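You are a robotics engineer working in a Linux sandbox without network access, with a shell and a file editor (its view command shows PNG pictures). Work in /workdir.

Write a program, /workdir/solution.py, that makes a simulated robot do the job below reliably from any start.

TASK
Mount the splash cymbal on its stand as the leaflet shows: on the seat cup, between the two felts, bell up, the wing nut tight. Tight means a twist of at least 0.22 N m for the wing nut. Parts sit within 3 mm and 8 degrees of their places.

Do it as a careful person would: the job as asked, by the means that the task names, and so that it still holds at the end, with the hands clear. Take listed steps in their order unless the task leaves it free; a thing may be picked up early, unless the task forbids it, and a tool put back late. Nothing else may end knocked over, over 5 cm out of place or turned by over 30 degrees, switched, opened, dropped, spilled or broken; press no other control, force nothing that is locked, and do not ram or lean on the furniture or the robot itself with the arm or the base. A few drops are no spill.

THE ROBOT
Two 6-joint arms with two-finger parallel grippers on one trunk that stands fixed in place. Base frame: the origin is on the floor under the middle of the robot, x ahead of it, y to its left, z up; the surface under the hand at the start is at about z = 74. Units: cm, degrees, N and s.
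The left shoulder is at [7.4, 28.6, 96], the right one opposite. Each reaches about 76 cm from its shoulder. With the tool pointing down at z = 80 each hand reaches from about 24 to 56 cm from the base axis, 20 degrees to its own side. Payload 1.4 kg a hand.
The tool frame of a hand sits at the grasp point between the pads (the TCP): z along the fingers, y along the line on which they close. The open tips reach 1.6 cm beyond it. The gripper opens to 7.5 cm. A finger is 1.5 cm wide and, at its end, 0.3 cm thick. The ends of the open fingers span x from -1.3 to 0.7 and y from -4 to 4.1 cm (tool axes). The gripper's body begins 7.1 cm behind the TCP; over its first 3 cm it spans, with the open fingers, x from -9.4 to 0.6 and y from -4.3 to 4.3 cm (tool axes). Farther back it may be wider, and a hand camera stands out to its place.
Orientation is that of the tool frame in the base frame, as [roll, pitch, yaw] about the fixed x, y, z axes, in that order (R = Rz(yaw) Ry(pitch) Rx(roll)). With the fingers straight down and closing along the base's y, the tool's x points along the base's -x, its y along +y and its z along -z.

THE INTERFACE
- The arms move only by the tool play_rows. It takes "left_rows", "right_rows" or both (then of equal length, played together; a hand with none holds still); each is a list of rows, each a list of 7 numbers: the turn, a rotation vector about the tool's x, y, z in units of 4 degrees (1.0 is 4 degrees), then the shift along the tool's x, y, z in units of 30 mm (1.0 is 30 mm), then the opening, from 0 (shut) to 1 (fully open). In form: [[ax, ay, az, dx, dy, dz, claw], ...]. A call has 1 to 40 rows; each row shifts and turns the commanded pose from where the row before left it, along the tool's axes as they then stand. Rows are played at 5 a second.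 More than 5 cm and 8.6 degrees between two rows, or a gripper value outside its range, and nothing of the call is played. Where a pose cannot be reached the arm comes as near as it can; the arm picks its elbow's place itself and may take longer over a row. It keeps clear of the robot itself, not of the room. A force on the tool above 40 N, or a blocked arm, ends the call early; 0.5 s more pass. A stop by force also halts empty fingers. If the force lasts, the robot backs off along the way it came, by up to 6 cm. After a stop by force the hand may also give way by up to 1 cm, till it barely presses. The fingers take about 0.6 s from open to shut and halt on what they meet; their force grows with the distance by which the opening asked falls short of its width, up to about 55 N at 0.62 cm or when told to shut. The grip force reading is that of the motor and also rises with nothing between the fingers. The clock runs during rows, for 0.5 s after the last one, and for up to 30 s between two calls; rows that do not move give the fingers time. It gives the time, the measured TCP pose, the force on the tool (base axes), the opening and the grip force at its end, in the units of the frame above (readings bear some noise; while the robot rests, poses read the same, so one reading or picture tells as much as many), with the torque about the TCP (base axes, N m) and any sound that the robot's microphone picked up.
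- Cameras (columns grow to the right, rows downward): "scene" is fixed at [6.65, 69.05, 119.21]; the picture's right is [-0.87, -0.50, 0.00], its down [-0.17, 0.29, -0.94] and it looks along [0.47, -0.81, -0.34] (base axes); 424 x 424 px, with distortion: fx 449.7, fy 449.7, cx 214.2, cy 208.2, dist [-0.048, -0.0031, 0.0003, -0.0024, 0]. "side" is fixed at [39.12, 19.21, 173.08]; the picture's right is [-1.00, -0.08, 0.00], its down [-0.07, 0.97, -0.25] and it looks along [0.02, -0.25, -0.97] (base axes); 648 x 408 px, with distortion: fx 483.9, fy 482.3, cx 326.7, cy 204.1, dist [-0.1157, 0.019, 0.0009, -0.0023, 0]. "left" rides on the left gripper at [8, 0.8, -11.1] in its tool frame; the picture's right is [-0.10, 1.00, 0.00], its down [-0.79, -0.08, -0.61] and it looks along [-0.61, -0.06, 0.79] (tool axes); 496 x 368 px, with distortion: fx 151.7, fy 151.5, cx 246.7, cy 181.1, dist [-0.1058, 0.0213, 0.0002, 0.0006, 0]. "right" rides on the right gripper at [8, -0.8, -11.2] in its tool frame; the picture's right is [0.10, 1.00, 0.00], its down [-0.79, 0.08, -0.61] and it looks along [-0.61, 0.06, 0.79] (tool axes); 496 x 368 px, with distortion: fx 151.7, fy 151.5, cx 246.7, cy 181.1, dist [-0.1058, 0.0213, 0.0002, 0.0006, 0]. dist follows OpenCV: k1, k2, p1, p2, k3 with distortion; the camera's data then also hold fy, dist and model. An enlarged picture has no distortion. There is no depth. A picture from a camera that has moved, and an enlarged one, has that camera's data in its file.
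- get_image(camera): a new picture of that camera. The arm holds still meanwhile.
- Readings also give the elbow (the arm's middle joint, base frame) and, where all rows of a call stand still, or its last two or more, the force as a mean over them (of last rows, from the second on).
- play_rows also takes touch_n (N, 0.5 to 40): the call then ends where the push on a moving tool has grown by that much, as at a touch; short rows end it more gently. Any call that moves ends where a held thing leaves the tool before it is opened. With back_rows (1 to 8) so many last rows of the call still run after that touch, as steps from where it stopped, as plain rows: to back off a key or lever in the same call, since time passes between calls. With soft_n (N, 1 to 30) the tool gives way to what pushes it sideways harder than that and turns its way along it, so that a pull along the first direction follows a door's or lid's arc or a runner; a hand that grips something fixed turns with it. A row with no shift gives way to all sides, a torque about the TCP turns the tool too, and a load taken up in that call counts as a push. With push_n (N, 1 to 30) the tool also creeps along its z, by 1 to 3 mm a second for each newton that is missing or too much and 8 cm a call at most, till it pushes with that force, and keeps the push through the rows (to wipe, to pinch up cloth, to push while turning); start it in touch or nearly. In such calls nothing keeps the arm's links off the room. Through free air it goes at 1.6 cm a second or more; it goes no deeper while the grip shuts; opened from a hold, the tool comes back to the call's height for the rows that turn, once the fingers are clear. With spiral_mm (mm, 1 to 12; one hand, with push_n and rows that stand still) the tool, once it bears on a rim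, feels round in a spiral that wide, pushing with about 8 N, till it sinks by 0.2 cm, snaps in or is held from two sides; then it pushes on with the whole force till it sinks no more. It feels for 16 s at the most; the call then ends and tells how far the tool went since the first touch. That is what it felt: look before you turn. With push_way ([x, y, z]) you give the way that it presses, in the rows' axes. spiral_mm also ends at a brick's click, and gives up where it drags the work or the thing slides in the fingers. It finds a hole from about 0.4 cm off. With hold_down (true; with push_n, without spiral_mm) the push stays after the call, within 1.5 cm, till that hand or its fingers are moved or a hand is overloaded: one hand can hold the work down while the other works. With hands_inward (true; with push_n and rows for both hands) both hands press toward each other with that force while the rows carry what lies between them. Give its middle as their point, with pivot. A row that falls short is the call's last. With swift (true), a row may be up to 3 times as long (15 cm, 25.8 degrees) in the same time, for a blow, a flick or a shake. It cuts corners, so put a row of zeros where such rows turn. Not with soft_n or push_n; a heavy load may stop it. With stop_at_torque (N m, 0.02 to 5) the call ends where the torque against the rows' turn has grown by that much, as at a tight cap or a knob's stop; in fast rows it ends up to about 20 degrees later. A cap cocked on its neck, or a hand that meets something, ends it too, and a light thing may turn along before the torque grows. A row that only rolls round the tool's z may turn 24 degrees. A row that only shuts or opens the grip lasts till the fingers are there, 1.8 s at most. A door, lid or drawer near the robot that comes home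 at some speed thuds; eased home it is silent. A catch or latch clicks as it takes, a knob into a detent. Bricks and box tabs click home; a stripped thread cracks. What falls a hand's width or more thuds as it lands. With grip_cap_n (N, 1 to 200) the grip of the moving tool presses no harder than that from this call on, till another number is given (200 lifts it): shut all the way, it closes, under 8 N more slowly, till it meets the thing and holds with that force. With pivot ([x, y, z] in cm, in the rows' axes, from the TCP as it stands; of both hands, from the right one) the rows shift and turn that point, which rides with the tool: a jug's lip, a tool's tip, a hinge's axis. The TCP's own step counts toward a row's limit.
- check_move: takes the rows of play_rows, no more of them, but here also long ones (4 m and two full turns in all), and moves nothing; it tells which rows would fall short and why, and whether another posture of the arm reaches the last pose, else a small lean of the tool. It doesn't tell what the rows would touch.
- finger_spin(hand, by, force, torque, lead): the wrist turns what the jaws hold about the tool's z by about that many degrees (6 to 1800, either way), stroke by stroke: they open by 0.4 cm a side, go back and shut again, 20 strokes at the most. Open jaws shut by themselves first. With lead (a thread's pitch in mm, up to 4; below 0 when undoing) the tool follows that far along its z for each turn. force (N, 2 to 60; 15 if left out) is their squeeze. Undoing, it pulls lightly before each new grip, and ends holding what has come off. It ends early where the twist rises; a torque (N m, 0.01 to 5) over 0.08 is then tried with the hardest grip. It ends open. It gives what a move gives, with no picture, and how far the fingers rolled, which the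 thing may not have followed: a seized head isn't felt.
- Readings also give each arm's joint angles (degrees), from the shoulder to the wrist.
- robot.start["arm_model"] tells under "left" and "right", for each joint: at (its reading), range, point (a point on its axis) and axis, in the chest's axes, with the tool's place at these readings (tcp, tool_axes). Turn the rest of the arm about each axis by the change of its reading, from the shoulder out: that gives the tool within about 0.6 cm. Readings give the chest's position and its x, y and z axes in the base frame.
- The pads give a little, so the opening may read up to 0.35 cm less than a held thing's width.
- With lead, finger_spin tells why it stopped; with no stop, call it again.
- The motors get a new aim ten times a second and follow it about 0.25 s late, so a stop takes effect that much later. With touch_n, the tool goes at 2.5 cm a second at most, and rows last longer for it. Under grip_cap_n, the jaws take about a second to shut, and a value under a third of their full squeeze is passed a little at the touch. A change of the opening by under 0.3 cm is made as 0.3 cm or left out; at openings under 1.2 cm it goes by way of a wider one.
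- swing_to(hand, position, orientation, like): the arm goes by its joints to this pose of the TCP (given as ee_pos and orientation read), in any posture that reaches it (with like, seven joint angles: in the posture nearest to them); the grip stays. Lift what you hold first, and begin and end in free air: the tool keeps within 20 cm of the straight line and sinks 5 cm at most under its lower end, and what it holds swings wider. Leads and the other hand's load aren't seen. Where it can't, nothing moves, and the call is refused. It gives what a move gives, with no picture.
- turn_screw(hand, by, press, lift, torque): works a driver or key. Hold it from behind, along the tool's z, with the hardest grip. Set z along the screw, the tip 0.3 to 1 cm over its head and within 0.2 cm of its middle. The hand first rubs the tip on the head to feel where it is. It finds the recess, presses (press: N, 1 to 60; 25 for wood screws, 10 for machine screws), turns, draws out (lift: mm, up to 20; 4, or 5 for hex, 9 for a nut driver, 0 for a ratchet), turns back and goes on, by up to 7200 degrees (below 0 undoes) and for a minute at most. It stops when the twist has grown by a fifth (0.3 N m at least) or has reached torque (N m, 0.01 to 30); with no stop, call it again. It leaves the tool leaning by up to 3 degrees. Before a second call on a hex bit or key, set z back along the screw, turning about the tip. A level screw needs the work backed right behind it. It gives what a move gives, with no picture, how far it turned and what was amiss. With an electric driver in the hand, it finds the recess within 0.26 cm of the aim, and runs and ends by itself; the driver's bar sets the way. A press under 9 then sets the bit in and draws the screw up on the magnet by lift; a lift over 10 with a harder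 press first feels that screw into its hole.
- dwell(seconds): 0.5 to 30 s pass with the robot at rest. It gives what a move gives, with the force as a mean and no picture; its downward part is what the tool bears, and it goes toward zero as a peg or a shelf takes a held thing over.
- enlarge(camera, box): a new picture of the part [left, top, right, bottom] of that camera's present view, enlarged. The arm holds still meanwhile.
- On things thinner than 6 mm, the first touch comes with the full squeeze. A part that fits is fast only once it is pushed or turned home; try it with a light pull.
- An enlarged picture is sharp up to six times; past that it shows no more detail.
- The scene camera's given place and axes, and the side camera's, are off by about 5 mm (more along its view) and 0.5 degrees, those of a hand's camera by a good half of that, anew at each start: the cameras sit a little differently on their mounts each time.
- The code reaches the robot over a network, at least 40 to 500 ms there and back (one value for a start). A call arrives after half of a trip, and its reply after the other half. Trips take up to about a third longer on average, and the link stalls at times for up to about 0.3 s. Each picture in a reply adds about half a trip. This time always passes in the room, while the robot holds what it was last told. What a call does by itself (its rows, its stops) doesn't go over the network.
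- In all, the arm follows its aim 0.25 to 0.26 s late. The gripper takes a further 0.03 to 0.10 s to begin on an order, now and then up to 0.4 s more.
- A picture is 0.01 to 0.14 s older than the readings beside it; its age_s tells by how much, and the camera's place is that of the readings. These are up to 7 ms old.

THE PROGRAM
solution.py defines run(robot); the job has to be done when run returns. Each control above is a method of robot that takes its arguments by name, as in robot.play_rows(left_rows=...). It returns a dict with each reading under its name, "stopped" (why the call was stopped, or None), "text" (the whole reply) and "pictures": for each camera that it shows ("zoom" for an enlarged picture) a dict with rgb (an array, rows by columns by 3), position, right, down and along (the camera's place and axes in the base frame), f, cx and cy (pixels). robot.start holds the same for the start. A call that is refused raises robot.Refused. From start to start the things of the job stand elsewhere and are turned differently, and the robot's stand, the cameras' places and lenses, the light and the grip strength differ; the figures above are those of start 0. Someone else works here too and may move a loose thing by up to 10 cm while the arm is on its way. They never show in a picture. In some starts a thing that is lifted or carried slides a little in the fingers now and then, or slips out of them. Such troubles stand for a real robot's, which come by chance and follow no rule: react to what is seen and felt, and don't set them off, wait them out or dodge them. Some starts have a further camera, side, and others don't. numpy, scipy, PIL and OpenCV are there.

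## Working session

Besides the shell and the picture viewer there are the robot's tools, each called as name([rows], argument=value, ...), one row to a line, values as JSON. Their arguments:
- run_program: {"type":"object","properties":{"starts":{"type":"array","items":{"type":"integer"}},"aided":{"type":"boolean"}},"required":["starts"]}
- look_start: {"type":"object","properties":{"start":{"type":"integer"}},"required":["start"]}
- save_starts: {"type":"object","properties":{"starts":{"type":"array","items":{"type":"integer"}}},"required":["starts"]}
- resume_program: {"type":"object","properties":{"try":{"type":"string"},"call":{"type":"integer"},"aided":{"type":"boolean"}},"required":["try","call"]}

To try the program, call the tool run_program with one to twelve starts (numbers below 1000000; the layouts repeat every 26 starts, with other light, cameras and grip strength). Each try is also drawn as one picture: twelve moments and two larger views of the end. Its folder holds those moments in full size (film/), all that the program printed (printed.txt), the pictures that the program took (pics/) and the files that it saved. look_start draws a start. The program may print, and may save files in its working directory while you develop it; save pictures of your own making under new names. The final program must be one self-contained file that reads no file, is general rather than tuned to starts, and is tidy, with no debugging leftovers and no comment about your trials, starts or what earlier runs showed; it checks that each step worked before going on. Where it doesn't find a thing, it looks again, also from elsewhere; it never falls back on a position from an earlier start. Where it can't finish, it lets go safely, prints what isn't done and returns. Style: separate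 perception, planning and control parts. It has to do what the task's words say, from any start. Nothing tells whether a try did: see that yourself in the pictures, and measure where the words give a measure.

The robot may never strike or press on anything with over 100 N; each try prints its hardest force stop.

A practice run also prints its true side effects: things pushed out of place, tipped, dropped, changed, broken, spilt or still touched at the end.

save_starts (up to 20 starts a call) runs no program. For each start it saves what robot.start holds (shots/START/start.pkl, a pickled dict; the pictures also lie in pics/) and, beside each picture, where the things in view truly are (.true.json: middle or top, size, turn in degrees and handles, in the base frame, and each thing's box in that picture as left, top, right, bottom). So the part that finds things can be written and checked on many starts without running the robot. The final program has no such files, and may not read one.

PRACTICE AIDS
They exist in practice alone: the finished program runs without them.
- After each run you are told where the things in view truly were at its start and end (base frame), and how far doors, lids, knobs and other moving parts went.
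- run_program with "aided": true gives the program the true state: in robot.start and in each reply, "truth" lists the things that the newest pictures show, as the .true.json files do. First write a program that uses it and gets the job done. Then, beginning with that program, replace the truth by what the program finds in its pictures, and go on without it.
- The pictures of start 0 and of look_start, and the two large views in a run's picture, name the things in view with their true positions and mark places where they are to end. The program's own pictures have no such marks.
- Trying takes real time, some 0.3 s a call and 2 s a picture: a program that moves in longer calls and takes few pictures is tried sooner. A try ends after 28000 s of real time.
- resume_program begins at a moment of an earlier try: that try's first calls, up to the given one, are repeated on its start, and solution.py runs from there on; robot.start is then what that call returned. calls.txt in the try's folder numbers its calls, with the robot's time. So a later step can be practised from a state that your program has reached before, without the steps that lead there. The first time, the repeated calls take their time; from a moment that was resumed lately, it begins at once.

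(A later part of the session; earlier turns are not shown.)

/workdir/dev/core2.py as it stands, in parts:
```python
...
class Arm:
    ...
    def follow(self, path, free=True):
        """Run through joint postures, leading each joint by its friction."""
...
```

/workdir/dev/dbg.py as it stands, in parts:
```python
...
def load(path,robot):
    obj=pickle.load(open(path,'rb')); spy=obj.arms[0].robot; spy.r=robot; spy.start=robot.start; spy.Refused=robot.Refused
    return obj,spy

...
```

```bash
cd /workdir; cat runs/021_start1/printed.txt | cut -c1-220; ls runs/021_start1
```

```text
saved 0 survey
#6 board True [50.46 -3.2  74.9 ] 0.7 0.88
#7 find cymbal l True 0.99 [50.31 15.01 80.34] t1 y-2 | truth [50.0, 15.0, 80.4] y-90.0 t0
#8 find stand r True 0.84 [50.7  -2.95 75.7 ] t0 y0 | truth [50.0, -3.0, 83.3] y-90.0 t0
#9 find seat cup r True 0.96 [ 46.14 -15.69  76.69] t0 y-2 | truth [45.5, -15.5, 76.7] y-90.0 t0
#10 find felt r True 0.97 [ 55.91 -17.35  75.49] t1 y1 | truth [55.1, -17.3, 75.5] y28.0 t0
#11 find felt r True 0.96 [ 54.85 -24.09  75.49] t1 y1 | truth [54.0, -24.0, 75.5] y-90.0 t0
#12 find wing nut r True 0.73 [ 45.77 -24.23  76.09] t1 y116 | truth [45.0, -24.0, 76.1] y-65.0 t0
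saved 12 mount0
#16 look r board 0.97 stand 0.93 d [-0.01  0.43  0.34] [0.   0.67 0.07]
#17 confirm seat cup r az50 l32 True 0.97 [-0.11 -0.04  0.07] t0
#20 take True w 1.13 F [-1.0, -0.3, 1.2] off [-0.01 -0.11  0.03]
#25 look l board 0.98 stand 0.91 d [ 0.24 -0.05  0.46] [-0.28 -0.22  0.06]
#27 gauge seat cup True 0.99 rod 0.85 hole [0.38 0.28 2.02] t0.3 y-19 d [ 0.14  0.07 -0.08] | truth [50.4, -2.7, 95.6] y-107.0 t0
#36 gauge seat cup True 1.00 rod 0.90 hole [0.15 0.15 0.97] t0.3 y-20 d [ 0.05 -0.02  0.05] | truth [50.2, -2.9, 94.5] y-108.0 t0
#43 gauge seat cup True 0.99 rod 0.91 hole [0.11 0.17 0.77] t0.6 y-20 d [ 0.02 -0.01 -0.01] | truth [50.1, -2.9, 94.3] y-108.0 t1
#52 gauge seat cup True 1.00 rod 0.87 hole [0.09 0.14 1.01] t0.4 y-20 d [-0.01 -0.02 -0.  ] | truth [50.1, -2.9, 94.5] y-108.0 t1
#60 gauge seat cup True 0.98 rod 0.88 hole [ 0.04 -0.04  0.85] t0.2 y-21 d [ 0.05 -0.01  0.04] | truth [50.1, -3.0, 94.3] y-108.0 t0
#72 gauge seat cup True 0.98 rod 0.88 hole [-0.06 -0.06 -4.51] t0.2 y-21 d [-0.03 -0.01 -0.05] | truth [50.0, -3.1, 89.1] y-108.0 t0
#72 lower True az32 l31 F [0.0, 0.4, 0.6] w 1.13
#78 gauge seat cup True 0.95 rod 0.90 hole [-0.05  0.02 -4.68] t0.1 y-22 d [-0.04  0.01  0.02] | truth [50.0, -3.0, 88.9] y-98.0 t0
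saved 78 mount1
#84 confirm felt r az30 l31 True 0.75 [-0.17 -0.1   0.02] t1
#93 take True w 2.99 F [-0.1, -0.3, 1.1] off [-0.12 -0.05  0.09]
#100 gauge felt True 0.64 rod 0.90 hole [ 0.08 -0.05  2.48] t0.3 y31 d [ 0.07 -0.03 -0.05] | truth [50.1, -3.0, 94.8] y29.0 t0
#109 gauge felt True 0.66 rod 0.90 hole [0.06 0.   0.6 ] t0.4 y31 d [0.05 0.04 0.02] | truth [50.1, -3.0, 92.9] y29.0 t0
#116 gauge felt True 0.69 rod 0.88 hole [ 0.03  0.03 -1.07] t0.4 y29 d [-0.09  0.09 -0.05] | truth [50.1, -3.0, 91.3] y29.0 t0
#116 lower True az30 l32 F [1.8, 1.1, 0.4] w 2.99
#122 gauge felt True 0.77 rod 0.84 hole [ 0.03  0.04 -3.78] t0.9 y30 d [0.07 0.09 0.03] | truth [50.0, -3.0, 88.6] y13.0 t0
saved 122 mount2
#127 look l board 0.71 stand 0.00 d [ 0.4  -0.09  0.17] [-0.09 -0.2   0.45]
#128 confirm cymbal l az-60 l85 True 0.81 [-0.05 -0.33  0.02] t1
#135 take True w 0.14 F [-0.4, -0.8, 0.0] off [0.08 0.09 0.02]
#145 gauge cymbal True 0.82 rod 0.83 hole [ 0.33 -0.34  2.15] t6.3 y24 d [ 0.27 -0.14  0.09] | truth [50.4, -3.2, 93.4] y-68.0 t6
#153 gauge cymbal True 0.98 rod 0.77 hole [-0.17 -0.11  0.5 ] t0.3 y23 d [-0.15 -0.04 -0.09] | truth [49.9, -3.1, 91.8] y-69.0 t0
#164 gauge cymbal True 0.97 rod 0.81 hole [0.01 0.09 0.74] t0.2 y22 d [ 0.03 -0.03 -0.02] | truth [50.0, -2.9, 92.0] y-69.0 t0
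#175 gauge cymbal True 0.96 rod 0.74 hole [ 0.01  0.11 -2.57] t0.2 y23 d [ 0.1   0.16 -0.04] | truth [50.0, -2.9, 88.7] y-69.0 t0
#175 lower True az-38 l90 F [-1.6, 1.0, 0.9] w 0.14
#180 look l board 1.00 stand 0.30 d [-0.08 -0.2   0.1 ] [-0.11  0.08 -0.14]
#184 gauge cymbal True 0.95 rod 0.70 hole [-0.06 -0.07 -2.46] t0.2 y22 d [0.02 0.03 0.15] | truth [50.0, -2.9, 88.7] y-69.0 t0
saved 184 mount3
#190 confirm felt r az10 l33 False 0.00 [0. 0. 0.] t1
#191 find felt r True 0.76 [ 57.07 -15.46  75.54] t1 y0 | truth [56.4, -15.4, 75.5] y-90.0 t0
Setback: the felt is not where it was.
#197 confirm felt r az90 l39 True 0.78 [-0.08  0.12  0.03] t1
#204 take True w 2.93 F [0.3, 0.7, -0.1] off [-0.16 -0.27  0.02]
#212 gauge felt True 0.72 rod 0.94 hole [0.08 0.28 2.46] t0.9 y29 d [-0.16  0.06 -0.06] | truth [50.1, -2.7, 94.8] y-151.0 t1
#221 gauge felt True 0.73 rod 0.89 hole [ 0.05 -0.04  0.73] t0.3 y27 d [0.02 0.02 0.03] | truth [50.1, -3.0, 93.1] y-151.0 t1
#228 gauge felt True 0.66 rod 0.95 hole [-0.05 -0.04 -1.06] t0.6 y25 d [ 0.02 -0.03 -0.  ] | truth [50.0, -3.0, 91.3] y-151.0 t1
#228 lower True az31 l39 F [-0.1, -0.1, 0.9] w 2.93
#234 gauge felt True 0.68 rod 0.93 hole [ 0.07  0.04 -2.42] t0.2 y25 d [ 0.11 -0.    0.03] | truth [50.0, -3.0, 90.0] y-155.0 t0
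saved 234 fasten4
#241 confirm wing nut r az26 l39 True 0.81 [-0.05 -0.03  0.06] t1
#247 take True w 4.47 F [0.8, 0.5, 0.2] off [ 0.08  0.09 -0.  ]
#251 look r board 0.55 stand 0.47 d [ 0.1  -0.04  0.07] [-0.04 -0.08 -0.02]
#254 gauge wing nut True 0.68 rod 0.79 hole [ 0.21 -0.14  2.12] t2.6 y173 d [ 0.17  0.16 -0.06] | truth [50.2, -3.6, 95.0] y-8.0 t1
#260 look r board 0.60 stand 0.53 d [-0.03 -0.03  0.02] [-0.04 -0.02 -0.01]
#263 gauge wing nut True 0.82 rod 0.80 hole [-0.03 -0.19  0.62] t0.1 y173 d [-0.02 -0.17 -0.02] | truth [50.0, -3.2, 93.5] y-8.0 t1
#272 gauge wing nut True 0.80 rod 0.84 hole [-0.06 -0.01  0.32] t0.2 y172 d [ 0.01 -0.06  0.04] | truth [50.0, -3.1, 93.2] y-8.0 t2
#278 gauge wing nut True 0.82 rod 0.83 hole [0.04 0.06 0.13] t0.3 y172 d [-0.01 -0.02 -0.  ] | truth [50.1, -3.0, 93.0] y-8.0 t1
#278 lower False az82 l36 F [2.4, 1.0, -0.1] w 4.47
#284 gauge wing nut True 0.69 rod 0.86 hole [-0.05  0.3   1.86] t0.2 y173 d [-0.02  0.13  0.  ] | truth [50.0, -3.1, 94.7] y-8.0 t2
#290 look r board 0.60 stand 0.60 d [-0.01 -0.03  0.  ] [-0.02 -0.05 -0.  ]
#293 gauge wing nut True 0.81 rod 0.84 hole [-0.03 -0.21  0.7 ] t0.4 y173 d [ 0.01 -0.15 -0.02] | truth [50.0, -3.2, 93.6] y-8.0 t1
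#299 look r board 0.60 stand 0.60 d [ 0.04 -0.01  0.04] [-0.04 -0.06 -0.01]
#302 gauge wing nut True 0.71 rod 0.85 hole [0.2  0.21 0.87] t0.1 y173 d [0.09 0.06 0.  ] | truth [50.2, -3.1, 93.7] y-8.0 t1
#307 look r board 0.60 stand 0.50 d [-0.06  0.02  0.04] [ 0.01 -0.02  0.  ]
#310 gauge wing nut True 0.80 rod 0.84 hole [ 0.01 -0.19  0.52] t0.5 y173 d [-0.06 -0.12 -0.  ] | truth [50.0, -3.2, 93.5] y-8.0 t1
#316 look r board 0.60 stand 0.55 d [ 0.02 -0.02  0.05] [-0.02 -0.1  -0.01]
#319 gauge wing nut True 0.83 rod 0.84 hole [ 0.07 -0.11  0.61] t0.4 y173 d [ 0.07 -0.15  0.02] | truth [50.1, -3.1, 93.5] y-8.0 t1
#325 gauge wing nut True 0.73 rod 0.83 hole [0.09 0.11 0.05] t0.5 y171 d [0.05 0.02 0.03] | truth [50.1, -3.0, 93.0] y-8.0 t2
#325 lower True az82 l36 F [1.0, 1.0, -0.9] w 4.47
#334 screw r False az82 l36 -> az-23 l35 w 4.47 T [-0.04  0.06  0.03  0.06  0.05  0.06  0.05  0.01] Fz 3.1 lat 3.1 [50.0, -3.0, 83.3] yaw-90.0 tilt0
#336 engage True [0.06]
Setback: the right arm does not reach a pose.
#342 gauge wing nut True 0.77 rod 0.50 hole [ 0.08  0.08 -0.36] t1.0 y67 d [0.09 0.04 0.  ] | truth [50.0, -3.0, 92.6] y-114.0 t0
#346 gauge wing nut True 0.74 rod 0.98 hole [ 0.05  0.13 -0.31] t1.0 y68 d [0.04 0.13 0.05] | truth [50.0, -3.0, 92.6] y-114.0 t0
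Setback: the wing nut left the fingers.
#351 look r board 0.89 stand 0.00 d [0.03 0.12 0.05] [ 0.08 -0.06 -0.04]
#352 look l board 0.99 stand 0.00 d [ 0.27 -0.1   0.19] [-0.19 -0.35  0.03]
#354 gauge wing nut False 0.21 rod 0.12 hole [-0.01 -0.01 -0.39] t0.0 y68 d [0. 0. 0.] | truth [48.4, -21.5, 94.6] y-143.0 t32
#356 look r board 0.92 stand 0.00 d [-0.01 -0.08 -0.01] [-0.04 -0.   -0.15]
#360 find wing nut r False 0.30 [ 55.97 -13.2   75.83] t91 y25 | truth [33.9, -21.3, 97.9] y-151.0 t21
#362 look l board 1.00 stand 0.00 d [-0.2   0.1  -0.17] [0.16 0.25 0.06]
#366 find wing nut l False 0.36 [55.62 14.89 75.83] t89 y-2 | truth [33.8, -21.2, 97.9] y-151.0 t21
#368 look r board 0.92 stand 0.00 d [0.03 0.02 0.02] [-0.01 -0.04  0.07]
#372 find wing nut r False 0.16 [ 53.37 -16.16  76.1 ] t1 y78 | truth [44.8, -27.9, 93.3] y-135.0 t27
#374 look l board 0.95 stand 0.00 d [-0.05 -0.04  0.09] [-0.13  0.   -0.06]
#378 find wing nut l False 0.18 [ 27.71 -23.98  75.18] t1 y88 | truth [44.9, -28.0, 93.4] y-135.0 t27
#380 look r board 0.93 stand 0.00 d [-0.   -0.08 -0.07] [-0.15 -0.02 -0.11]
#384 find wing nut r False 0.26 [ 26.29 -33.98  75.2 ] t1 y90 | truth [30.2, -11.6, 95.9] y-161.0 t16
#386 look l board 0.94 stand 0.00 d [-0.03  0.1  -0.18] [0.35 0.08 0.06]
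#390 find wing nut l False 0.28 [ 63.69 -22.2   75.17] t0 y14 | truth [30.2, -11.6, 95.9] y-161.0 t16
Setback: the wing nut was not found.
#392 look r board 0.92 stand 0.00 d [-0.05  0.03 -0.  ] [-0.03 -0.05  0.04]
#395 find stand r False 0.09 [50.96 17.22 75.6 ] t1 y-1 | truth [58.4, -17.1, 83.3] y113.0 t0
#397 look l board 1.00 stand 0.00 d [-0.09 -0.04 -0.02] [ 0.06  0.01 -0.1 ]
#398 find stand l True 0.71 [ 59.39 -17.49  75.7 ] t0 y0 | truth [58.4, -17.1, 83.3] y113.0 t0
#403 find wing nut r True 0.60 [ 63.92 -13.5   75.19] t0 y56 | truth [34.1, -20.8, 97.7] y-150.0 t21
Setback: the wing nut cannot be gripped.
Setback: the wing nut cannot be gripped.
Setback: the wing nut cannot be gripped.
Stopped: the wing nut cannot be gripped.
Not done: the wing nut is not mounted, the wing nut is not tight.
#405 end 460.8
calls.txt
film
film.png
follow.pkl
ov
pics
printed.txt
solution.py
state_0_survey.pkl
state_122_mount2.pkl
state_12_mount0.pkl
state_184_mount3.pkl
state_234_fasten4.pkl
state_78_mount1.pkl
```

```bash
cd /workdir; cat runs/021_start8/printed.txt | cut -c1-200 | tail -70; cat dev/ov.py dev/mont.py
```

```text
saved 12 mount0
#16 look r board 1.00 stand 0.91 d [ 0.75 -0.15  0.31] [-0.37  0.68  0.  ]
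#17 confirm seat cup r az-22 l31 True 0.99 [0.04 0.08 0.07] t0
#23 take True w 1.15 F [-0.4, -0.1, 1.0] off [-0.03 -0.06  0.09]
#30 gauge seat cup True 0.95 rod 0.86 hole [0.4  0.11 2.06] t0.7 y57 d [ 0.19  0.01 -0.12] | truth [45.4, 2.1, 95.6] y-151.0 t0
#37 gauge seat cup True 1.00 rod 0.84 hole [0.01 0.13 0.72] t0.3 y56 d [-0.04  0.01  0.02] | truth [45.0, 2.1, 94.2] y-151.0 t0
#49 gauge seat cup True 0.97 rod 0.85 hole [-0.08 -0.01 -4.46] t0.2 y56 d [ 0.   -0.08 -0.05] | truth [44.9, 2.0, 89.1] y-151.0 t0
#49 lower True az41 l32 F [0.7, 0.4, 0.5] w 1.11
#55 gauge seat cup True 0.94 rod 0.90 hole [-0.08 -0.01 -4.69] t0.2 y57 d [-0.07 -0.05  0.01] | truth [44.9, 2.0, 88.9] y-151.0 t0
saved 55 mount1
#62 confirm felt r az40 l32 True 0.73 [-0.18 -0.18  0.06] t1
#65 take True w 3.29 F [-0.3, -0.2, 1.3] off [0.1  0.02 0.13]
#73 gauge felt True 0.80 rod 0.87 hole [ 0.25 -0.03  1.75] t0.9 y41 d [ 0.17 -0.06 -0.1 ] | truth [45.3, 2.0, 94.1] y-91.0 t1
#82 gauge felt True 0.77 rod 0.83 hole [0.2  0.23 0.89] t1.1 y42 d [-0.   -0.01  0.03] | truth [45.2, 2.2, 93.2] y-91.0 t1
#91 gauge felt True 0.72 rod 0.88 hole [-0.12  0.06  0.43] t0.2 y44 d [-0.12  0.06 -0.14] | truth [44.9, 2.1, 92.8] y-91.0 t0
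#98 gauge felt True 0.79 rod 0.89 hole [-0.12  0.04 -1.27] t0.1 y43 d [-0.02 -0.    0.08] | truth [44.9, 2.1, 91.1] y-91.0 t0
#98 lower True az41 l32 F [-1.4, -1.6, -0.1] w 3.29
#104 gauge felt True 0.83 rod 0.83 hole [-0.04 -0.03 -3.8 ] t0.9 y42 d [-0.05 -0.03  0.01] | truth [45.0, 2.0, 88.6] y-91.0 t0
saved 104 mount2
#109 look l board 0.93 stand 0.03 d [ 0.5  -0.34  0.51] [-0.53  0.06  0.34]
#110 confirm cymbal l az-60 l86 True 0.90 [-0.29 -0.15  0.02] t1
#114 take True w 0.15 F [-0.5, 0.6, -0.4] off [-0.06 -0.04  0.05]
#119 look l board 1.00 stand 0.67 d [ 0.42  0.22 -0.21] [ 0.43 -0.41  0.24]
#123 gauge cymbal True 0.97 rod 0.71 hole [0.1  0.25 1.95] t6.2 y-10 d [0.2  0.18 0.14] | truth [45.1, 2.3, 93.2] y-101.0 t6
#134 gauge cymbal True 0.96 rod 0.80 hole [ 0.02 -0.06  0.6 ] t0.2 y-11 d [-0.02  0.04 -0.02] | truth [45.1, 2.0, 91.9] y-101.0 t0
#145 gauge cymbal True 0.97 rod 0.79 hole [-0.1  -0.06 -2.55] t0.2 y-11 d [ 0.02 -0.08  0.  ] | truth [44.9, 2.0, 88.7] y-101.0 t0
#145 lower True az-71 l89 F [-0.7, -0.5, 0.5] w 0.15
#154 gauge cymbal True 0.83 rod 0.81 hole [-0.08 -0.02 -2.58] t0.1 y-11 d [-0.06 -0.02  0.03] | truth [44.9, 2.0, 88.7] y-101.0 t0
saved 154 mount3
#159 confirm felt r az50 l32 True 0.78 [-0.13 -0.04  0.07] t1
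#162 take True w 3.15 F [0.2, -0.1, -0.1] off [0.02 0.04 0.2 ]
#170 gauge felt True 0.70 rod 0.95 hole [0.   0.03 1.81] t0.6 y34 d [ 0.08  0.1  -0.09] | truth [45.0, 2.0, 94.2] y-107.0 t0
#179 gauge felt True 0.68 rod 0.92 hole [0.16 0.09 0.68] t0.6 y34 d [ 0.05 -0.05  0.06] | truth [45.2, 2.1, 93.0] y-107.0 t1
#188 gauge felt True 0.63 rod 0.93 hole [ 0.01 -0.07  0.49] t2.3 y46 d [ 0.09 -0.04 -0.03] | truth [45.0, 1.9, 92.8] y-107.0 t1
#190 lower False az39 l30 F [-0.2, 0.4, 2.9] w 3.15
#196 gauge felt True 0.67 rod 0.94 hole [-0.28  0.26  2.04] t1.5 y45 d [-0.16  0.05 -0.12] | truth [44.8, 2.3, 94.4] y-106.0 t2
#205 gauge felt True 0.68 rod 0.91 hole [0.02 0.01 0.85] t0.2 y45 d [ 0.02 -0.01  0.08] | truth [45.0, 2.0, 93.2] y-106.0 t1
#212 gauge felt True 0.68 rod 0.89 hole [-0.01 -0.16 -1.03] t0.2 y45 d [-0.   -0.06 -0.  ] | truth [45.1, 1.9, 91.3] y-107.0 t1
#212 lower True az39 l31 F [-0.1, 0.6, 0.5] w 3.15
#218 gauge felt True 0.55 rod 0.92 hole [-0.07  0.04 -2.43] t1.2 y44 d [-0.09  0.01  0.02] | truth [44.9, 2.0, 90.0] y-96.0 t0
saved 218 fasten4
#224 look r board 1.00 stand 0.35 d [0.14 0.03 0.1 ] [ 0.09 -0.22  0.17]
#225 confirm wing nut r az-33 l46 False 0.40 [-0.01 -0.34 -0.02] t90
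#226 find wing nut r True 0.81 [ 41.29 -21.45  75.77] t91 y-122 | truth [40.7, -21.4, 75.8] y-122.0 t90
Setback: the wing nut is not where it was.
#230 look r board 1.00 stand 0.30 d [-0.01 -0.   -0.07] [-0.01 -0.    0.05]
#231 confirm wing nut r az-33 l46 True 0.80 [-0.03  0.01  0.01] t91
#236 take True w 4.4 F [0.9, -0.1, 0.9] off [ 0.18 -0.    0.23]
   !! 238 ['the right forearm leant on something, up to 5 N', 'stopped in row 39 (right hand): the held thing left the tool; the commanded pose is now the measured one']
Setback: the wing nut left the fingers.
#242 find wing nut r True 0.71 [ 43.08 -22.51  75.79] t91 y-86 | truth [42.7, -22.6, 75.8] y-86.0 t90
#247 confirm wing nut r az4 l42 True 0.81 [ 0.06 -0.06  0.03] t91
#256 take False w 1.07 F [0.0, 0.6, 0.2] off [ 0.07 -0.02  0.22]
Setback: the grip missed the wing nut.
#263 confirm wing nut r az3 l42 False 0.18 [ 0.45 -0.16 -0.  ] t90
#264 find wing nut r True 0.67 [ 44.05 -23.94  75.84] t89 y-63 | truth [43.6, -23.9, 75.8] y-62.0 t90
Setback: the wing nut is not where it was.
#269 confirm wing nut r az27 l42 True 0.78 [ 0.02  0.09 -0.  ] t90
#272 take True w 4.37 F [-0.3, -0.4, 2.8] off [0.04 0.01 0.19]
   !! 273 ['stopped in row 3 (right hand): the held thing left the tool; the commanded pose is now the measured one']
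Setback: the wing nut left the fingers.
#276 find wing nut r True 0.75 [ 45.26 -23.89  75.81] t90 y-44 | truth [44.9, -23.9, 75.8] y-45.0 t90
#281 confirm wing nut r az46 l42 True 0.80 [ 0.07  0.15 -0.01] t91
   !! 286 ['stopped in row 1 (right hand): the held thing left the tool; the commanded pose is now the measured one']
Setback: stopped in row 1 (right hand): the held thing left the tool; the commanded pose is now the measured one.
Stopped: stopped in row 1 (right hand): the held thing left the tool; the commanded pose is now the measured one.
   !! 287 ['stopped in row 5 (right hand): the held thing left the tool; the commanded pose is now the measured one']
Stopped: stopped in row 5 (right hand): the held thing left the tool; the commanded pose is now the measured one.
Not done: the wing nut is not mounted, the wing nut is not tight.
#287 end 353.3
import sys,glob,os; sys.path.insert(0,'/workdir/dev')
from mont import mont
r=sys.argv[1].split('_'); d=sorted(glob.glob(f'/workdir/runs/{int(r[0]):03d}_'+(f'start{r[1]}' if len(r)>1 else '*')))[0]
fs=sorted(glob.glob(d+'/ov/*.jpg')); a=sys.argv[2] if len(sys.argv)>2 else ':'
print(len(fs))
if a[0].isalpha(): fs=[f for f in fs if a in os.path.basename(f)][-12:]
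else: fs=eval('fs['+a+']') if ':' in a else [fs[int(i)] for i in a.split(',')]
cols=int(sys.argv[3]) if len(sys.argv)>3 else 3; w=int(sys.argv[4]) if len(sys.argv)>4 else 496
mont(fs,cols,w=w,h=w*368//496)
import sys,cv2,glob,numpy as np,os
def mont(fs,cols=3,out='/workdir/pics/m.png',w=496,h=368):
    ims=[]
    for f in fs:
        im=cv2.imread(f) if isinstance(f,str) else f
        s=min(w/im.shape[1],h/im.shape[0]); im=cv2.resize(im,None,fx=s,fy=s,interpolation=cv2.INTER_AREA if s<1 else cv2.INTER_CUBIC)
        c=np.zeros((h,w,3),np.uint8); c[:min(h,im.shape[0]),:min(w,im.shape[1])]=im[:h,:w]
        if isinstance(f,str): cv2.putText(c,os.path.basename(f)[:-4],(3,12),0,0.45,(0,255,255),1)
        ims.append(c)
    while len(ims)%cols: ims.append(np.zeros((h,w,3),np.uint8))
    cv2.imwrite(out,np.vstack([np.hstack(ims[i:i+cols]) for i in range(0,len(ims),cols)]))
if __name__=='__main__':
    d=glob.glob(f'/workdir/runs/{int(sys.argv[1]):03d}_*')[0]
    fs=[f for f in sorted(glob.glob(d+'/pics/*.png')) if not os.path.basename(f).startswith('000')]
    if len(sys.argv)>2: fs=eval('fs['+sys.argv[2]+']') if ':' in sys.argv[2] else [fs[int(i)] for i in sys.argv[2].split(',')]
    cols=int(sys.argv[3]) if len(sys.argv)>3 else 3
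    w=int(sys.argv[4]) if len(sys.argv)>4 else 496
    print(len(fs)); mont(fs,cols,w=w,h=w*368//496)
```

```bash
cd /workdir; cat > dev/t_fr.py <<'E'
import pickle,glob,numpy as np
np.set_printoptions(precision=2,suppress=True,linewidth=200)
D=np.degrees
FL=pickle.load(open('runs/021_start1/follow.pkl','rb'))
for f in FL:
    if f['side']!='right' or f['n']>130: continue
    goal=f['path'][-1]
    print(f"{f['n']:3d} {str(f['free'])[0]} want",D(goal-f['q0']),'got',D(f['q']-f['q0']),'lag',D(f['aim']-f['q']),'err',(f['J'][:3]@(f['q']-goal)))
E
python3 dev/t_fr.py
```

```text
  2 T want [ 18.74 -11.05  12.88 -20.15   5.87   7.94] got [ 18.82 -11.1   12.94 -20.11   5.89   7.81] lag [ 0.17 -0.66  0.54 -0.49  0.33  0.43] err [-0.05  0.   -0.01]
 15 T want [-11.51  37.77  -2.27 -40.71 -23.07 -47.08] got [-11.48  37.91  -2.82 -40.59 -22.83 -46.88] lag [-0.34  0.6  -0.09 -0.61 -0.61 -0.4 ] err [0.26 0.03 0.14]
 18 T want [-0.5   3.32  3.38 -6.4  -0.1  -0.74] got [-0.55  3.31  3.62 -6.78 -0.16 -0.79] lag [-0.29  0.61  0.41 -0.21 -0.52 -0.34] err [ 0.01 -0.02 -0.06]
 19 T want [ 0.06  1.66  0.34 -1.82  0.06  0.05] got [ 0.25  1.56  0.35 -1.51  0.31  0.21] lag [-0.03  0.7   0.41 -0.6   0.05  0.23] err [-0.13  0.05  0.02]
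 21 T want [ 0.   -6.37 -3.4   9.71  0.    0.  ] got [ 0.08 -5.86 -2.84  9.55 -0.   -0.06] lag [ 0.01 -1.14 -0.71  0.58 -0.03  0.22] err [-0.43 -0.06 -0.6 ]
 22 T want [ 14.58  -4.32 -41.51  40.25  15.8   28.36] got [ 14.4   -4.83 -41.19  40.38  15.31  27.93] lag [ 0.2  -0.61 -0.99  0.46  0.57  0.68] err [-0.16 -0.13  0.18]
 23 T want [  0.44  17.57 -13.5   -4.14   0.62   0.65] got [  0.38  17.93 -13.95  -4.     0.26   0.7 ] lag [ 0.2   0.59 -0.53 -0.69  0.88  0.57] err [ 0.05  0.1  -0.08]
 28 T want [-0.03 -1.54  4.39 -2.65  0.05 -0.06] got [ 0.05 -1.22  4.5  -2.9   0.4  -0.05] lag [ 0.14 -1.14  0.15 -0.43  0.47 -0.14] err [ 0.06  0.01 -0.32]
 29 T want [-0.08 -0.32 -0.13  0.25 -0.33 -0.02] got [-0.18 -0.32 -0.43  0.86 -0.23 -0.07] lag [-0.11 -1.11 -0.29 -0.07 -0.28 -0.07] err [-0.06 -0.18  0.09]
 30 T want [ 0.1   0.    0.3  -0.61 -0.1   0.05] got [ 0.19 -0.17  0.28 -0.8  -0.2   0.27] lag [ 0.12 -0.94  0.22 -0.38 -0.17  0.36] err [0.01 0.15 0.19]
 31 T want [-0.09  0.18  0.01  0.19  0.09 -0.22] got [-0.15  0.11  0.14  0.14  0.45 -0.14] lag [-0.08  0.66  0.08  0.11  0.25 -0.27] err [ 0.06 -0.14 -0.01]
 32 T want [ 0.1  -0.17  1.87 -1.71 -0.17  0.22] got [ 0.07 -0.07  0.89 -1.1  -0.43  0.16] lag [ 0.2  -1.1   1.13 -1.07  0.01  0.49] err [0.07 0.1  0.39]
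 37 T want [-0.   -0.23 -0.24  0.64  0.12 -0.08] got [ 0.08 -0.14  0.13  0.2   0.36 -0.29] lag [ 0.11 -1.16 -0.33  0.37  0.22 -0.01] err [ 0.04  0.01 -0.23]
 38 T want [-0.08 -0.09 -0.38  0.45 -0.24  0.21] got [-0.14 -0.17 -0.18  0.45 -0.2   0.59] lag [-0.06 -1.04 -0.42  0.16 -0.22  0.12] err [-0.05 -0.07 -0.05]
 39 T want [ 0.1  -0.14  1.75 -1.75  0.19  0.01] got [ 0.16 -0.32  1.65 -1.93  0.06 -0.03] lag [ 0.11 -0.89  0.67 -0.52  0.48  0.14] err [0.06 0.13 0.24]
 44 T want [-0.07  0.41 -1.91  2.01  0.03 -0.1 ] got [-0.1   0.4  -1.72  1.92  0.22 -0.01] lag [-0.08  0.74 -0.47  0.31  0.22 -0.28] err [ 0.01 -0.08 -0.08]
 45 T want [ 0.02  0.03 -0.21  0.11 -0.18 -0.1 ] got [-0.01  0.24 -0.36  0.34 -0.29 -0.19] lag [-0.08  0.53 -0.27  0.05 -0.12 -0.15] err [-0.03 -0.03 -0.12]
 46 T want [ 0.03 -0.2   0.14 -0.23  0.1   0.09] got [ 0.1  -0.17  0.87 -1.01  0.03  0.09] lag [ 0.09 -1.04 -0.12  0.15  0.41  0.33] err [ 0.    0.09 -0.34]
 47 T want [-0.07 -0.02 -0.75  0.79  0.08 -0.  ] got [-0.16 -0.01 -0.58  0.79  0.02  0.21] lag [-0.02 -1.03 -0.75  0.39  0.43  0.12] err [-0.03 -0.08 -0.1 ]
 48 T want [ 0.12 -0.23  1.79 -1.75  0.2   0.02] got [ 0.16 -0.26  0.88 -1.22  0.11  0.06] lag [ 0.11 -1.    0.96 -0.69  0.49  0.06] err [0.07 0.11 0.48]
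 53 T want [-0.05  0.16 -0.87  1.03  0.07 -0.1 ] got [-0.2   0.16 -0.15  0.69  0.13 -0.19] lag [ 0.07  0.63 -1.06  0.57  0.37 -0.16] err [-0.03 -0.2  -0.36]
 54 T want [ 0.15  0.01 -0.74  0.36 -0.06  0.08] got [ 0.22  0.17 -1.05  0.58 -0.06  0.11] lag [ 0.08  0.46 -0.48  0.19 -0.13  0.25] err [-0.02  0.07  0.01]
 55 T want [-0.07 -0.15  0.29 -0.21 -0.01 -0.03] got [-0.1  -0.44  0.98 -0.84 -0.01  0.  ] lag [-0.01 -0.79 -0.15  0.2  -0.12  0.24] err [ 0.02 -0.01 -0.06]
 56 T want [ 0.03  0.08  1.25 -1.1   0.04  0.02] got [ 0.1   0.13  0.49 -0.33  0.31 -0.  ] lag [ 0.06  0.58  0.83 -0.83  0.14  0.25] err [-0.02 -0.03  0.29]
 61 F want [ 0.   -0.07  1.76 -1.64 -0.13  0.08] got [-0.06 -0.06  1.38 -1.31 -0.18  0.03] lag [ 0.13 -0.88  0.86 -0.74 -0.17  0.31] err [ 0.03 -0.03  0.17]
 62 F want [ 0.06 -0.11  2.03 -1.87  0.05  0.04] got [ 0.04 -0.25  2.03 -1.79  0.12  0.03] lag [ 0.13 -0.74  0.47 -0.5   0.21  0.27] err [-0.01 -0.05  0.11]
 63 F want [ 0.03  0.11  1.54 -1.6  -0.03  0.05] got [ 0.08 -0.01  2.29 -2.17 -0.01 -0.02] lag [ 0.05  0.71 -0.26  0.16 -0.24  0.33] err [-0.07 -0.   -0.25]
 64 F want [-0.07  0.13  0.73 -0.9  -0.08 -0.03] got [-0.08  0.11  0.74 -0.85 -0.08 -0.16] lag [-0.03  0.61  0.47 -0.47 -0.22 -0.09] err [-0.01 -0.03 -0.  ]
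 65 F want [-0.01  0.06  1.39 -1.5  -0.06  0.03] got [ 0.02 -0.02  1.32 -1.2   0.01  0.01] lag [-0.05  0.67  0.56 -0.72 -0.28 -0.1 ] err [-0.07 -0.04  0.07]
 66 F want [-0.02  0.17  1.41 -1.73 -0.06  0.01] got [-0.09  0.19  1.27 -1.46  0.01  0.01] lag [ 0.04  0.57  0.62 -0.68 -0.28 -0.11] err [-0.   -0.09  0.03]
 67 F want [ 0.07  0.11  1.41 -1.67 -0.01  0.09] got [ 0.18  0.09  1.49 -1.69  0.08  0.16] lag [ 0.    0.62  0.39 -0.4  -0.36  0.19] err [-0.06  0.05 -0.03]
 68 F want [-0.11  0.2   1.12 -1.36 -0.09 -0.08] got [-0.12  0.15  1.09 -1.14 -0.04 -0.28] lag [-0.03  0.64  0.51 -0.64 -0.26 -0.01] err [-0.04 -0.07  0.03]
 74 T want [ 0.   -0.42 -4.78  5.13  0.    0.  ] got [-0.1  -0.25 -4.67  5.03 -0.24 -0.09] lag [ 0.03 -1.04 -0.69  0.37 -0.04  0.06] err [-0.   -0.03 -0.2 ]
 81 T want [ -0.24 -17.57  13.53   4.1   -0.12  -0.2 ] got [ -0.22 -18.03  14.24   3.2   -0.12  -0.18] lag [-0.01 -0.56 -0.29  1.25 -0.07 -0.06] err [0.06 0.05 0.05]
 82 T want [-17.84  24.1    3.66 -27.08  -8.08 -13.52] got [-17.49  24.43   2.62 -25.85  -7.64 -13.36] lag [-0.35  0.54  0.79 -0.91 -0.52 -0.21] err [-0.03  0.19  0.1 ]
 85 T want [-0.55  1.99  4.19 -6.89 -0.47 -0.49] got [-0.5   1.83  4.26 -7.12 -0.42 -0.29] lag [-0.32  0.71  0.66 -0.58 -0.49 -0.38] err [0.08 0.07 0.13]
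 86 T want [-0.04  0.17 -0.1   0.24 -0.05 -0.17] got [-0.    0.23 -0.13  0.62  0.05 -0.19] lag [-0.34  0.62 -0.37  0.13 -0.58 -0.29] err [-0.15 -0.03 -0.09]
 87 T want [-0.03 -0.07  0.03 -0.38 -0.1   0.02] got [-0.12 -0.12  0.77 -1.24 -0.48 -0.11] lag [-0.23 -0.64 -0.06  0.17 -0.15 -0.18] err [-0.1   0.01 -0.21]
 88 T want [ 0.09  0.05 -0.74  0.87  0.38  0.14] got [ 0.15  0.18 -1.07  1.1   0.34  0.28] lag [-0.17  0.53 -0.25  0.17  0.17  0.06] err [0.05 0.09 0.03]
 89 T want [-0.06  1.29  0.79 -2.12  0.04 -0.14] got [-0.07  1.16  0.56 -2.02 -0.01 -0.19] lag [-0.27  0.7   0.51 -0.34  0.21 -0.22] err [0.15 0.04 0.22]
 90 T want [ 0.01  0.13  0.23 -0.09  0.05  0.06] got [0.   0.42 0.15 0.15 0.04 0.16] lag [-0.28  0.37  0.53 -0.52  0.2  -0.01] err [-0.15 -0.03 -0.23]
 91 T want [ 0.01 -0.29  0.08 -0.24  0.01 -0.1 ] got [ 0.05 -0.1   0.25 -0.42  0.21 -0.01] lag [-0.32 -0.93  0.32 -0.23 -0.01 -0.36] err [-0.1  -0.04 -0.22]
 92 T want [-0.04 -0.19 -0.17  0.18 -0.2  -0.1 ] got [-0.17  0.03 -0.16  0.42 -0.62 -0.2 ] lag [-0.17 -1.1  -0.29 -0.03  0.04 -0.2 ] err [-0.18 -0.04 -0.2 ]
 94 T want [ 0.   -5.4  -2.82  8.15  0.    0.  ] got [-0.04 -5.19 -2.58  7.67 -0.04 -0.02] lag [-0.21 -1.23 -0.54  0.55 -0.04 -0.2 ] err [ 0.   -0.02 -0.25]
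 95 T want [ 18.56 -19.8   -1.76  21.24   9.71  15.89] got [ 18.25 -19.77  -2.04  21.57   9.22  15.37] lag [ 0.18 -1.24 -0.19  0.12  0.67  0.56] err [ 0.06 -0.13  0.09]
 96 T want [  0.21  15.63 -24.33   8.51   0.43   0.43] got [  0.24  15.05 -23.99   8.43   0.54   0.66] lag [ 0.08  0.77 -0.55  0.23  0.49  0.23] err [-0.08 -0.02  0.32]
101 T want [ 0.14 -0.75  4.25 -3.79  0.16  0.06] got [ 0.1  -0.43  3.15 -2.92  0.05 -0.09] lag [ 0.13 -1.21  1.31 -1.15  0.62  0.42] err [0.06 0.01 0.23]
102 T want [ 0.03 -0.3   1.1  -0.9   0.09  0.13] got [ 0.1  -0.45  1.73 -1.28  0.34  0.26] lag [ 0.04 -1.04  0.6  -0.66  0.33  0.23] err [-0.07 -0.05 -0.18]
103 T want [-0.07  0.16 -0.63  0.37 -0.26 -0.14] got [-0.06  0.24 -0.06 -0.18 -0.08  0.03] lag [-0.12  0.66 -1.13  0.7  -0.11 -0.26] err [ 0.01 -0.03 -0.33]
104 T want [-0.01 -0.08 -0.58  0.55 -0.18 -0.18] got [-0.04 -0.01 -1.45  1.26 -0.11 -0.21] lag [-0.09 -1.15 -0.14 -0.18 -0.15 -0.19] err [ 0.06 -0.02  0.35]
105 T want [ 0.03 -0.12  2.57 -2.35 -0.05  0.06] got [-0.04 -0.53  3.24 -2.91 -0.03  0.14] lag [-0.05 -0.71  0.37 -0.39 -0.13  0.19] err [ 0.01 -0.07  0.04]
110 F want [ 0.07  0.26  0.57 -0.54  0.12  0.01] got [ 0.07  0.22  0.67 -0.99  0.04 -0.11] lag [ 0.08  0.97  0.4  -0.1   0.49  0.3 ] err [0.11 0.09 0.04]
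111 F want [-0.02  0.07  1.33 -1.01 -0.01 -0.02] got [ 0.01  0.23  1.55 -1.38  0.01  0.01] lag [ 0.06  0.77  0.28 -0.19  0.48  0.29] err [ 0.02  0.05 -0.21]
112 F want [-0.03 -0.07  1.12 -1.06 -0.01 -0.03] got [-0.18 -0.17  0.97 -1.01  0.01  0.01] lag [ 0.03 -0.67  0.66 -0.61  0.48 -0.28] err [ 0.11 -0.09  0.16]
118 T want [-0.    0.   -5.48  5.4  -0.   -0.  ] got [-0.02  0.39 -5.45  5.16 -0.   -0.19] lag [-0.03  0.54 -0.8   0.61  0.34 -0.15] err [ 0.08  0.01 -0.32]
123 T want [  0.23 -17.19  12.84   4.41   0.12   0.2 ] got [  0.11 -17.41  12.98   4.53  -0.1    0.01] lag [ 0.19 -0.79  0.35  0.42  0.61  0.45] err [-0.08 -0.1   0.07]
124 T want [-20.63   0.52   9.47  -5.75  -2.54  -4.85] got [-20.37   0.65   9.72  -5.98  -2.18  -4.84] lag [-0.31  0.6   0.11 -0.29 -0.36 -0.08] err [-0.04  0.09 -0.21]
```

```bash
cd /workdir; sed -n 28,36p runs/021_start1/calls.txt | cut -c1-400; cat dev/x_motion.py; sed -n 1,53p dev/x_base.py | head -30
```

```text
28 37.6 s play_rows
29 38.9 s play_rows
30 40.1 s play_rows
31 41.3 s play_rows
32 42.5 s play_rows
33 42.7 s get_image
34 42.9 s get_image
35 43.1 s enlarge
36 43.3 s enlarge
import pickle
np.set_printoptions(precision=2,suppress=True,linewidth=170)
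def run(robot):
    a=Arm(robot,'right'); rng=np.random.default_rng(0); log={}
    P=Pose([45,-8,97],leaning(25,32))
    a.travel(a.joints_for([P])[0][0])
    def go(qs): a.play([r for p in a.chain.poses(np.array(qs)) for r in a.row_to(p)]); return np.r_[np.degrees(a.q),a.read_pose().p,np.array(a.reading('joint angles'))[Chain.JOINTS]]
    q0=a.q.copy(); b=a.friction.band
    def dith(q,n=12,hi=1.4,lo=.6): return [q+b*A*s for A,s in zip(np.linspace(hi,lo,n),np.tile([1,-1],n))]+[q,q]
    go(dith(q0))
    for j in (0,1,2,3):
        out=[]
        for s in np.r_[np.arange(1,9),np.arange(7,-9,-1),np.arange(-7,1)]:
            q=q0.copy(); q[j]+=s*b[j]/4; out.append(np.r_[np.degrees(s*b[j]/4),go([q,q])])
        log[j]=np.array(out); go(dith(q0))
    for name,f in dict(d1=lambda q:dith(q),d2=lambda q:[x for x in dith(q) for _ in(0,1)],d3=lambda q:dith(q,24,1.2,.3)).items():
        out=[]
        for k in range(12):
            T=a.chain.poses(q0)[0].shifted(rng.normal(size=3)*.15); q=a.chain.solve([T],q0)[0][0]
            r=go(f(q)); out.append(np.r_[r[:6]-np.degrees(q),r[6:9]-T.p])
        log[name]=np.array(out)
    pickle.dump((np.degrees(q0),log),open('log.pkl','wb'))
def setup(robot):
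    spy=Spy(robot); R,L=Arm(spy,'right'),Arm(spy,'left'); sc=Scene([R,L]); T=spy.truth
    def at(t,z): return Pose([*t['centre'][:2],z],yawed(t['yaw']))
    sc.board.pose=sc.stand.pose=Pose([*T['cymbal stand'][0]['centre'][:2],BOARD_Z])
    sc.cup=Thing(CUP,at(T['seat cup'][0],BOARD_Z),'cup'); sc.nut=Thing(NUT,at(T['wing nut'][0],BOARD_Z),'nut')
    sc.felts=[Thing(FELT,at(t,BOARD_Z),'felt') for t in T['cymbal felt']]; sc.cymbal=Thing(CYMBAL,at(T['splash cymbal'][0],79.7),'cymbal')
    sc.parts=[sc.cup,sc.nut,*sc.felts,sc.cymbal]
    for a,s in((L,1),(R,-1)):
        goto(a,Pose([30,18*s,99],leaning(-10*s,18))); w=wide_view(a); print(calibrate_camera(a,w),sc.register(a,[w]),agreement(LAST)); state(a,'survey')
    return sc,spy
def goto(a,P):
    q,e=a.joints_for([P]); 
    if e[0]>.01: print('UNREACH',P,e)
    a.travel(q[0])
def pick(sc,a,part,local,az,lean,opening,force,tip=(0,0,1.0)):
    R=leaning(az,lean)
    G=lambda:Pose(part.pose.out(local)-R@tip,R)
    goto(a,G().shifted([0,0,16])); sc.look(a); a.grip(opening); a.move(G().shifted([0,0,4]))
    v=sc.look(a,(part.pose.p+UP,4)); p0=part.pose.p
    print('locate',sc.locate(part,v[1:],spread([.2,.2,.01],[.1,.1,3])),part.pose.p-p0); shot('loc')
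    a.settle(G().shifted([0,0,1]),.15); a.settle(G(),.12); state(a,'at grasp'); print('  want',G().p)
    a.grip(0,force,3); state(a,'gripped'); a.load=part
    a.move(a.pose.shifted([0,0,5])); state(a,'lifted')
def measure(sc,a,o,part,sg,tag,mid=1.):
    c=(part.pose.out([0,0,mid])+sc.on_rod(ROD_TOP-1))/2
    v=sc.look(a,(c,3.2))+(sc.look(o,(c,3.2)) if o else [])
    p0=part.pose; ag=sc.compare(part,sg,v); shot(tag,[x for x in v if x.enlarged])
    print(f'#{a.robot.n}',tag,f'ag {ag:.2f} rod {agreement(LAST,sc.stand):.2f}','rel',part.pose.p-sc.on_rod(ROD_TOP),'tilt',np.degrees(part.pose.R[:2,2]),'change',part.pose.p-p0.p,'| truth',a.robot.T({'cup':'seat cup','nut':'wing nut','felt':'cymbal felt','cymbal':'splash cymbal'}[part.name]))
def hand_for(a,part,p):
    n=part.pose.R[:,2]; H=a.pose.turned(turn(np.cross(n,UP)),part.pose.p)
```

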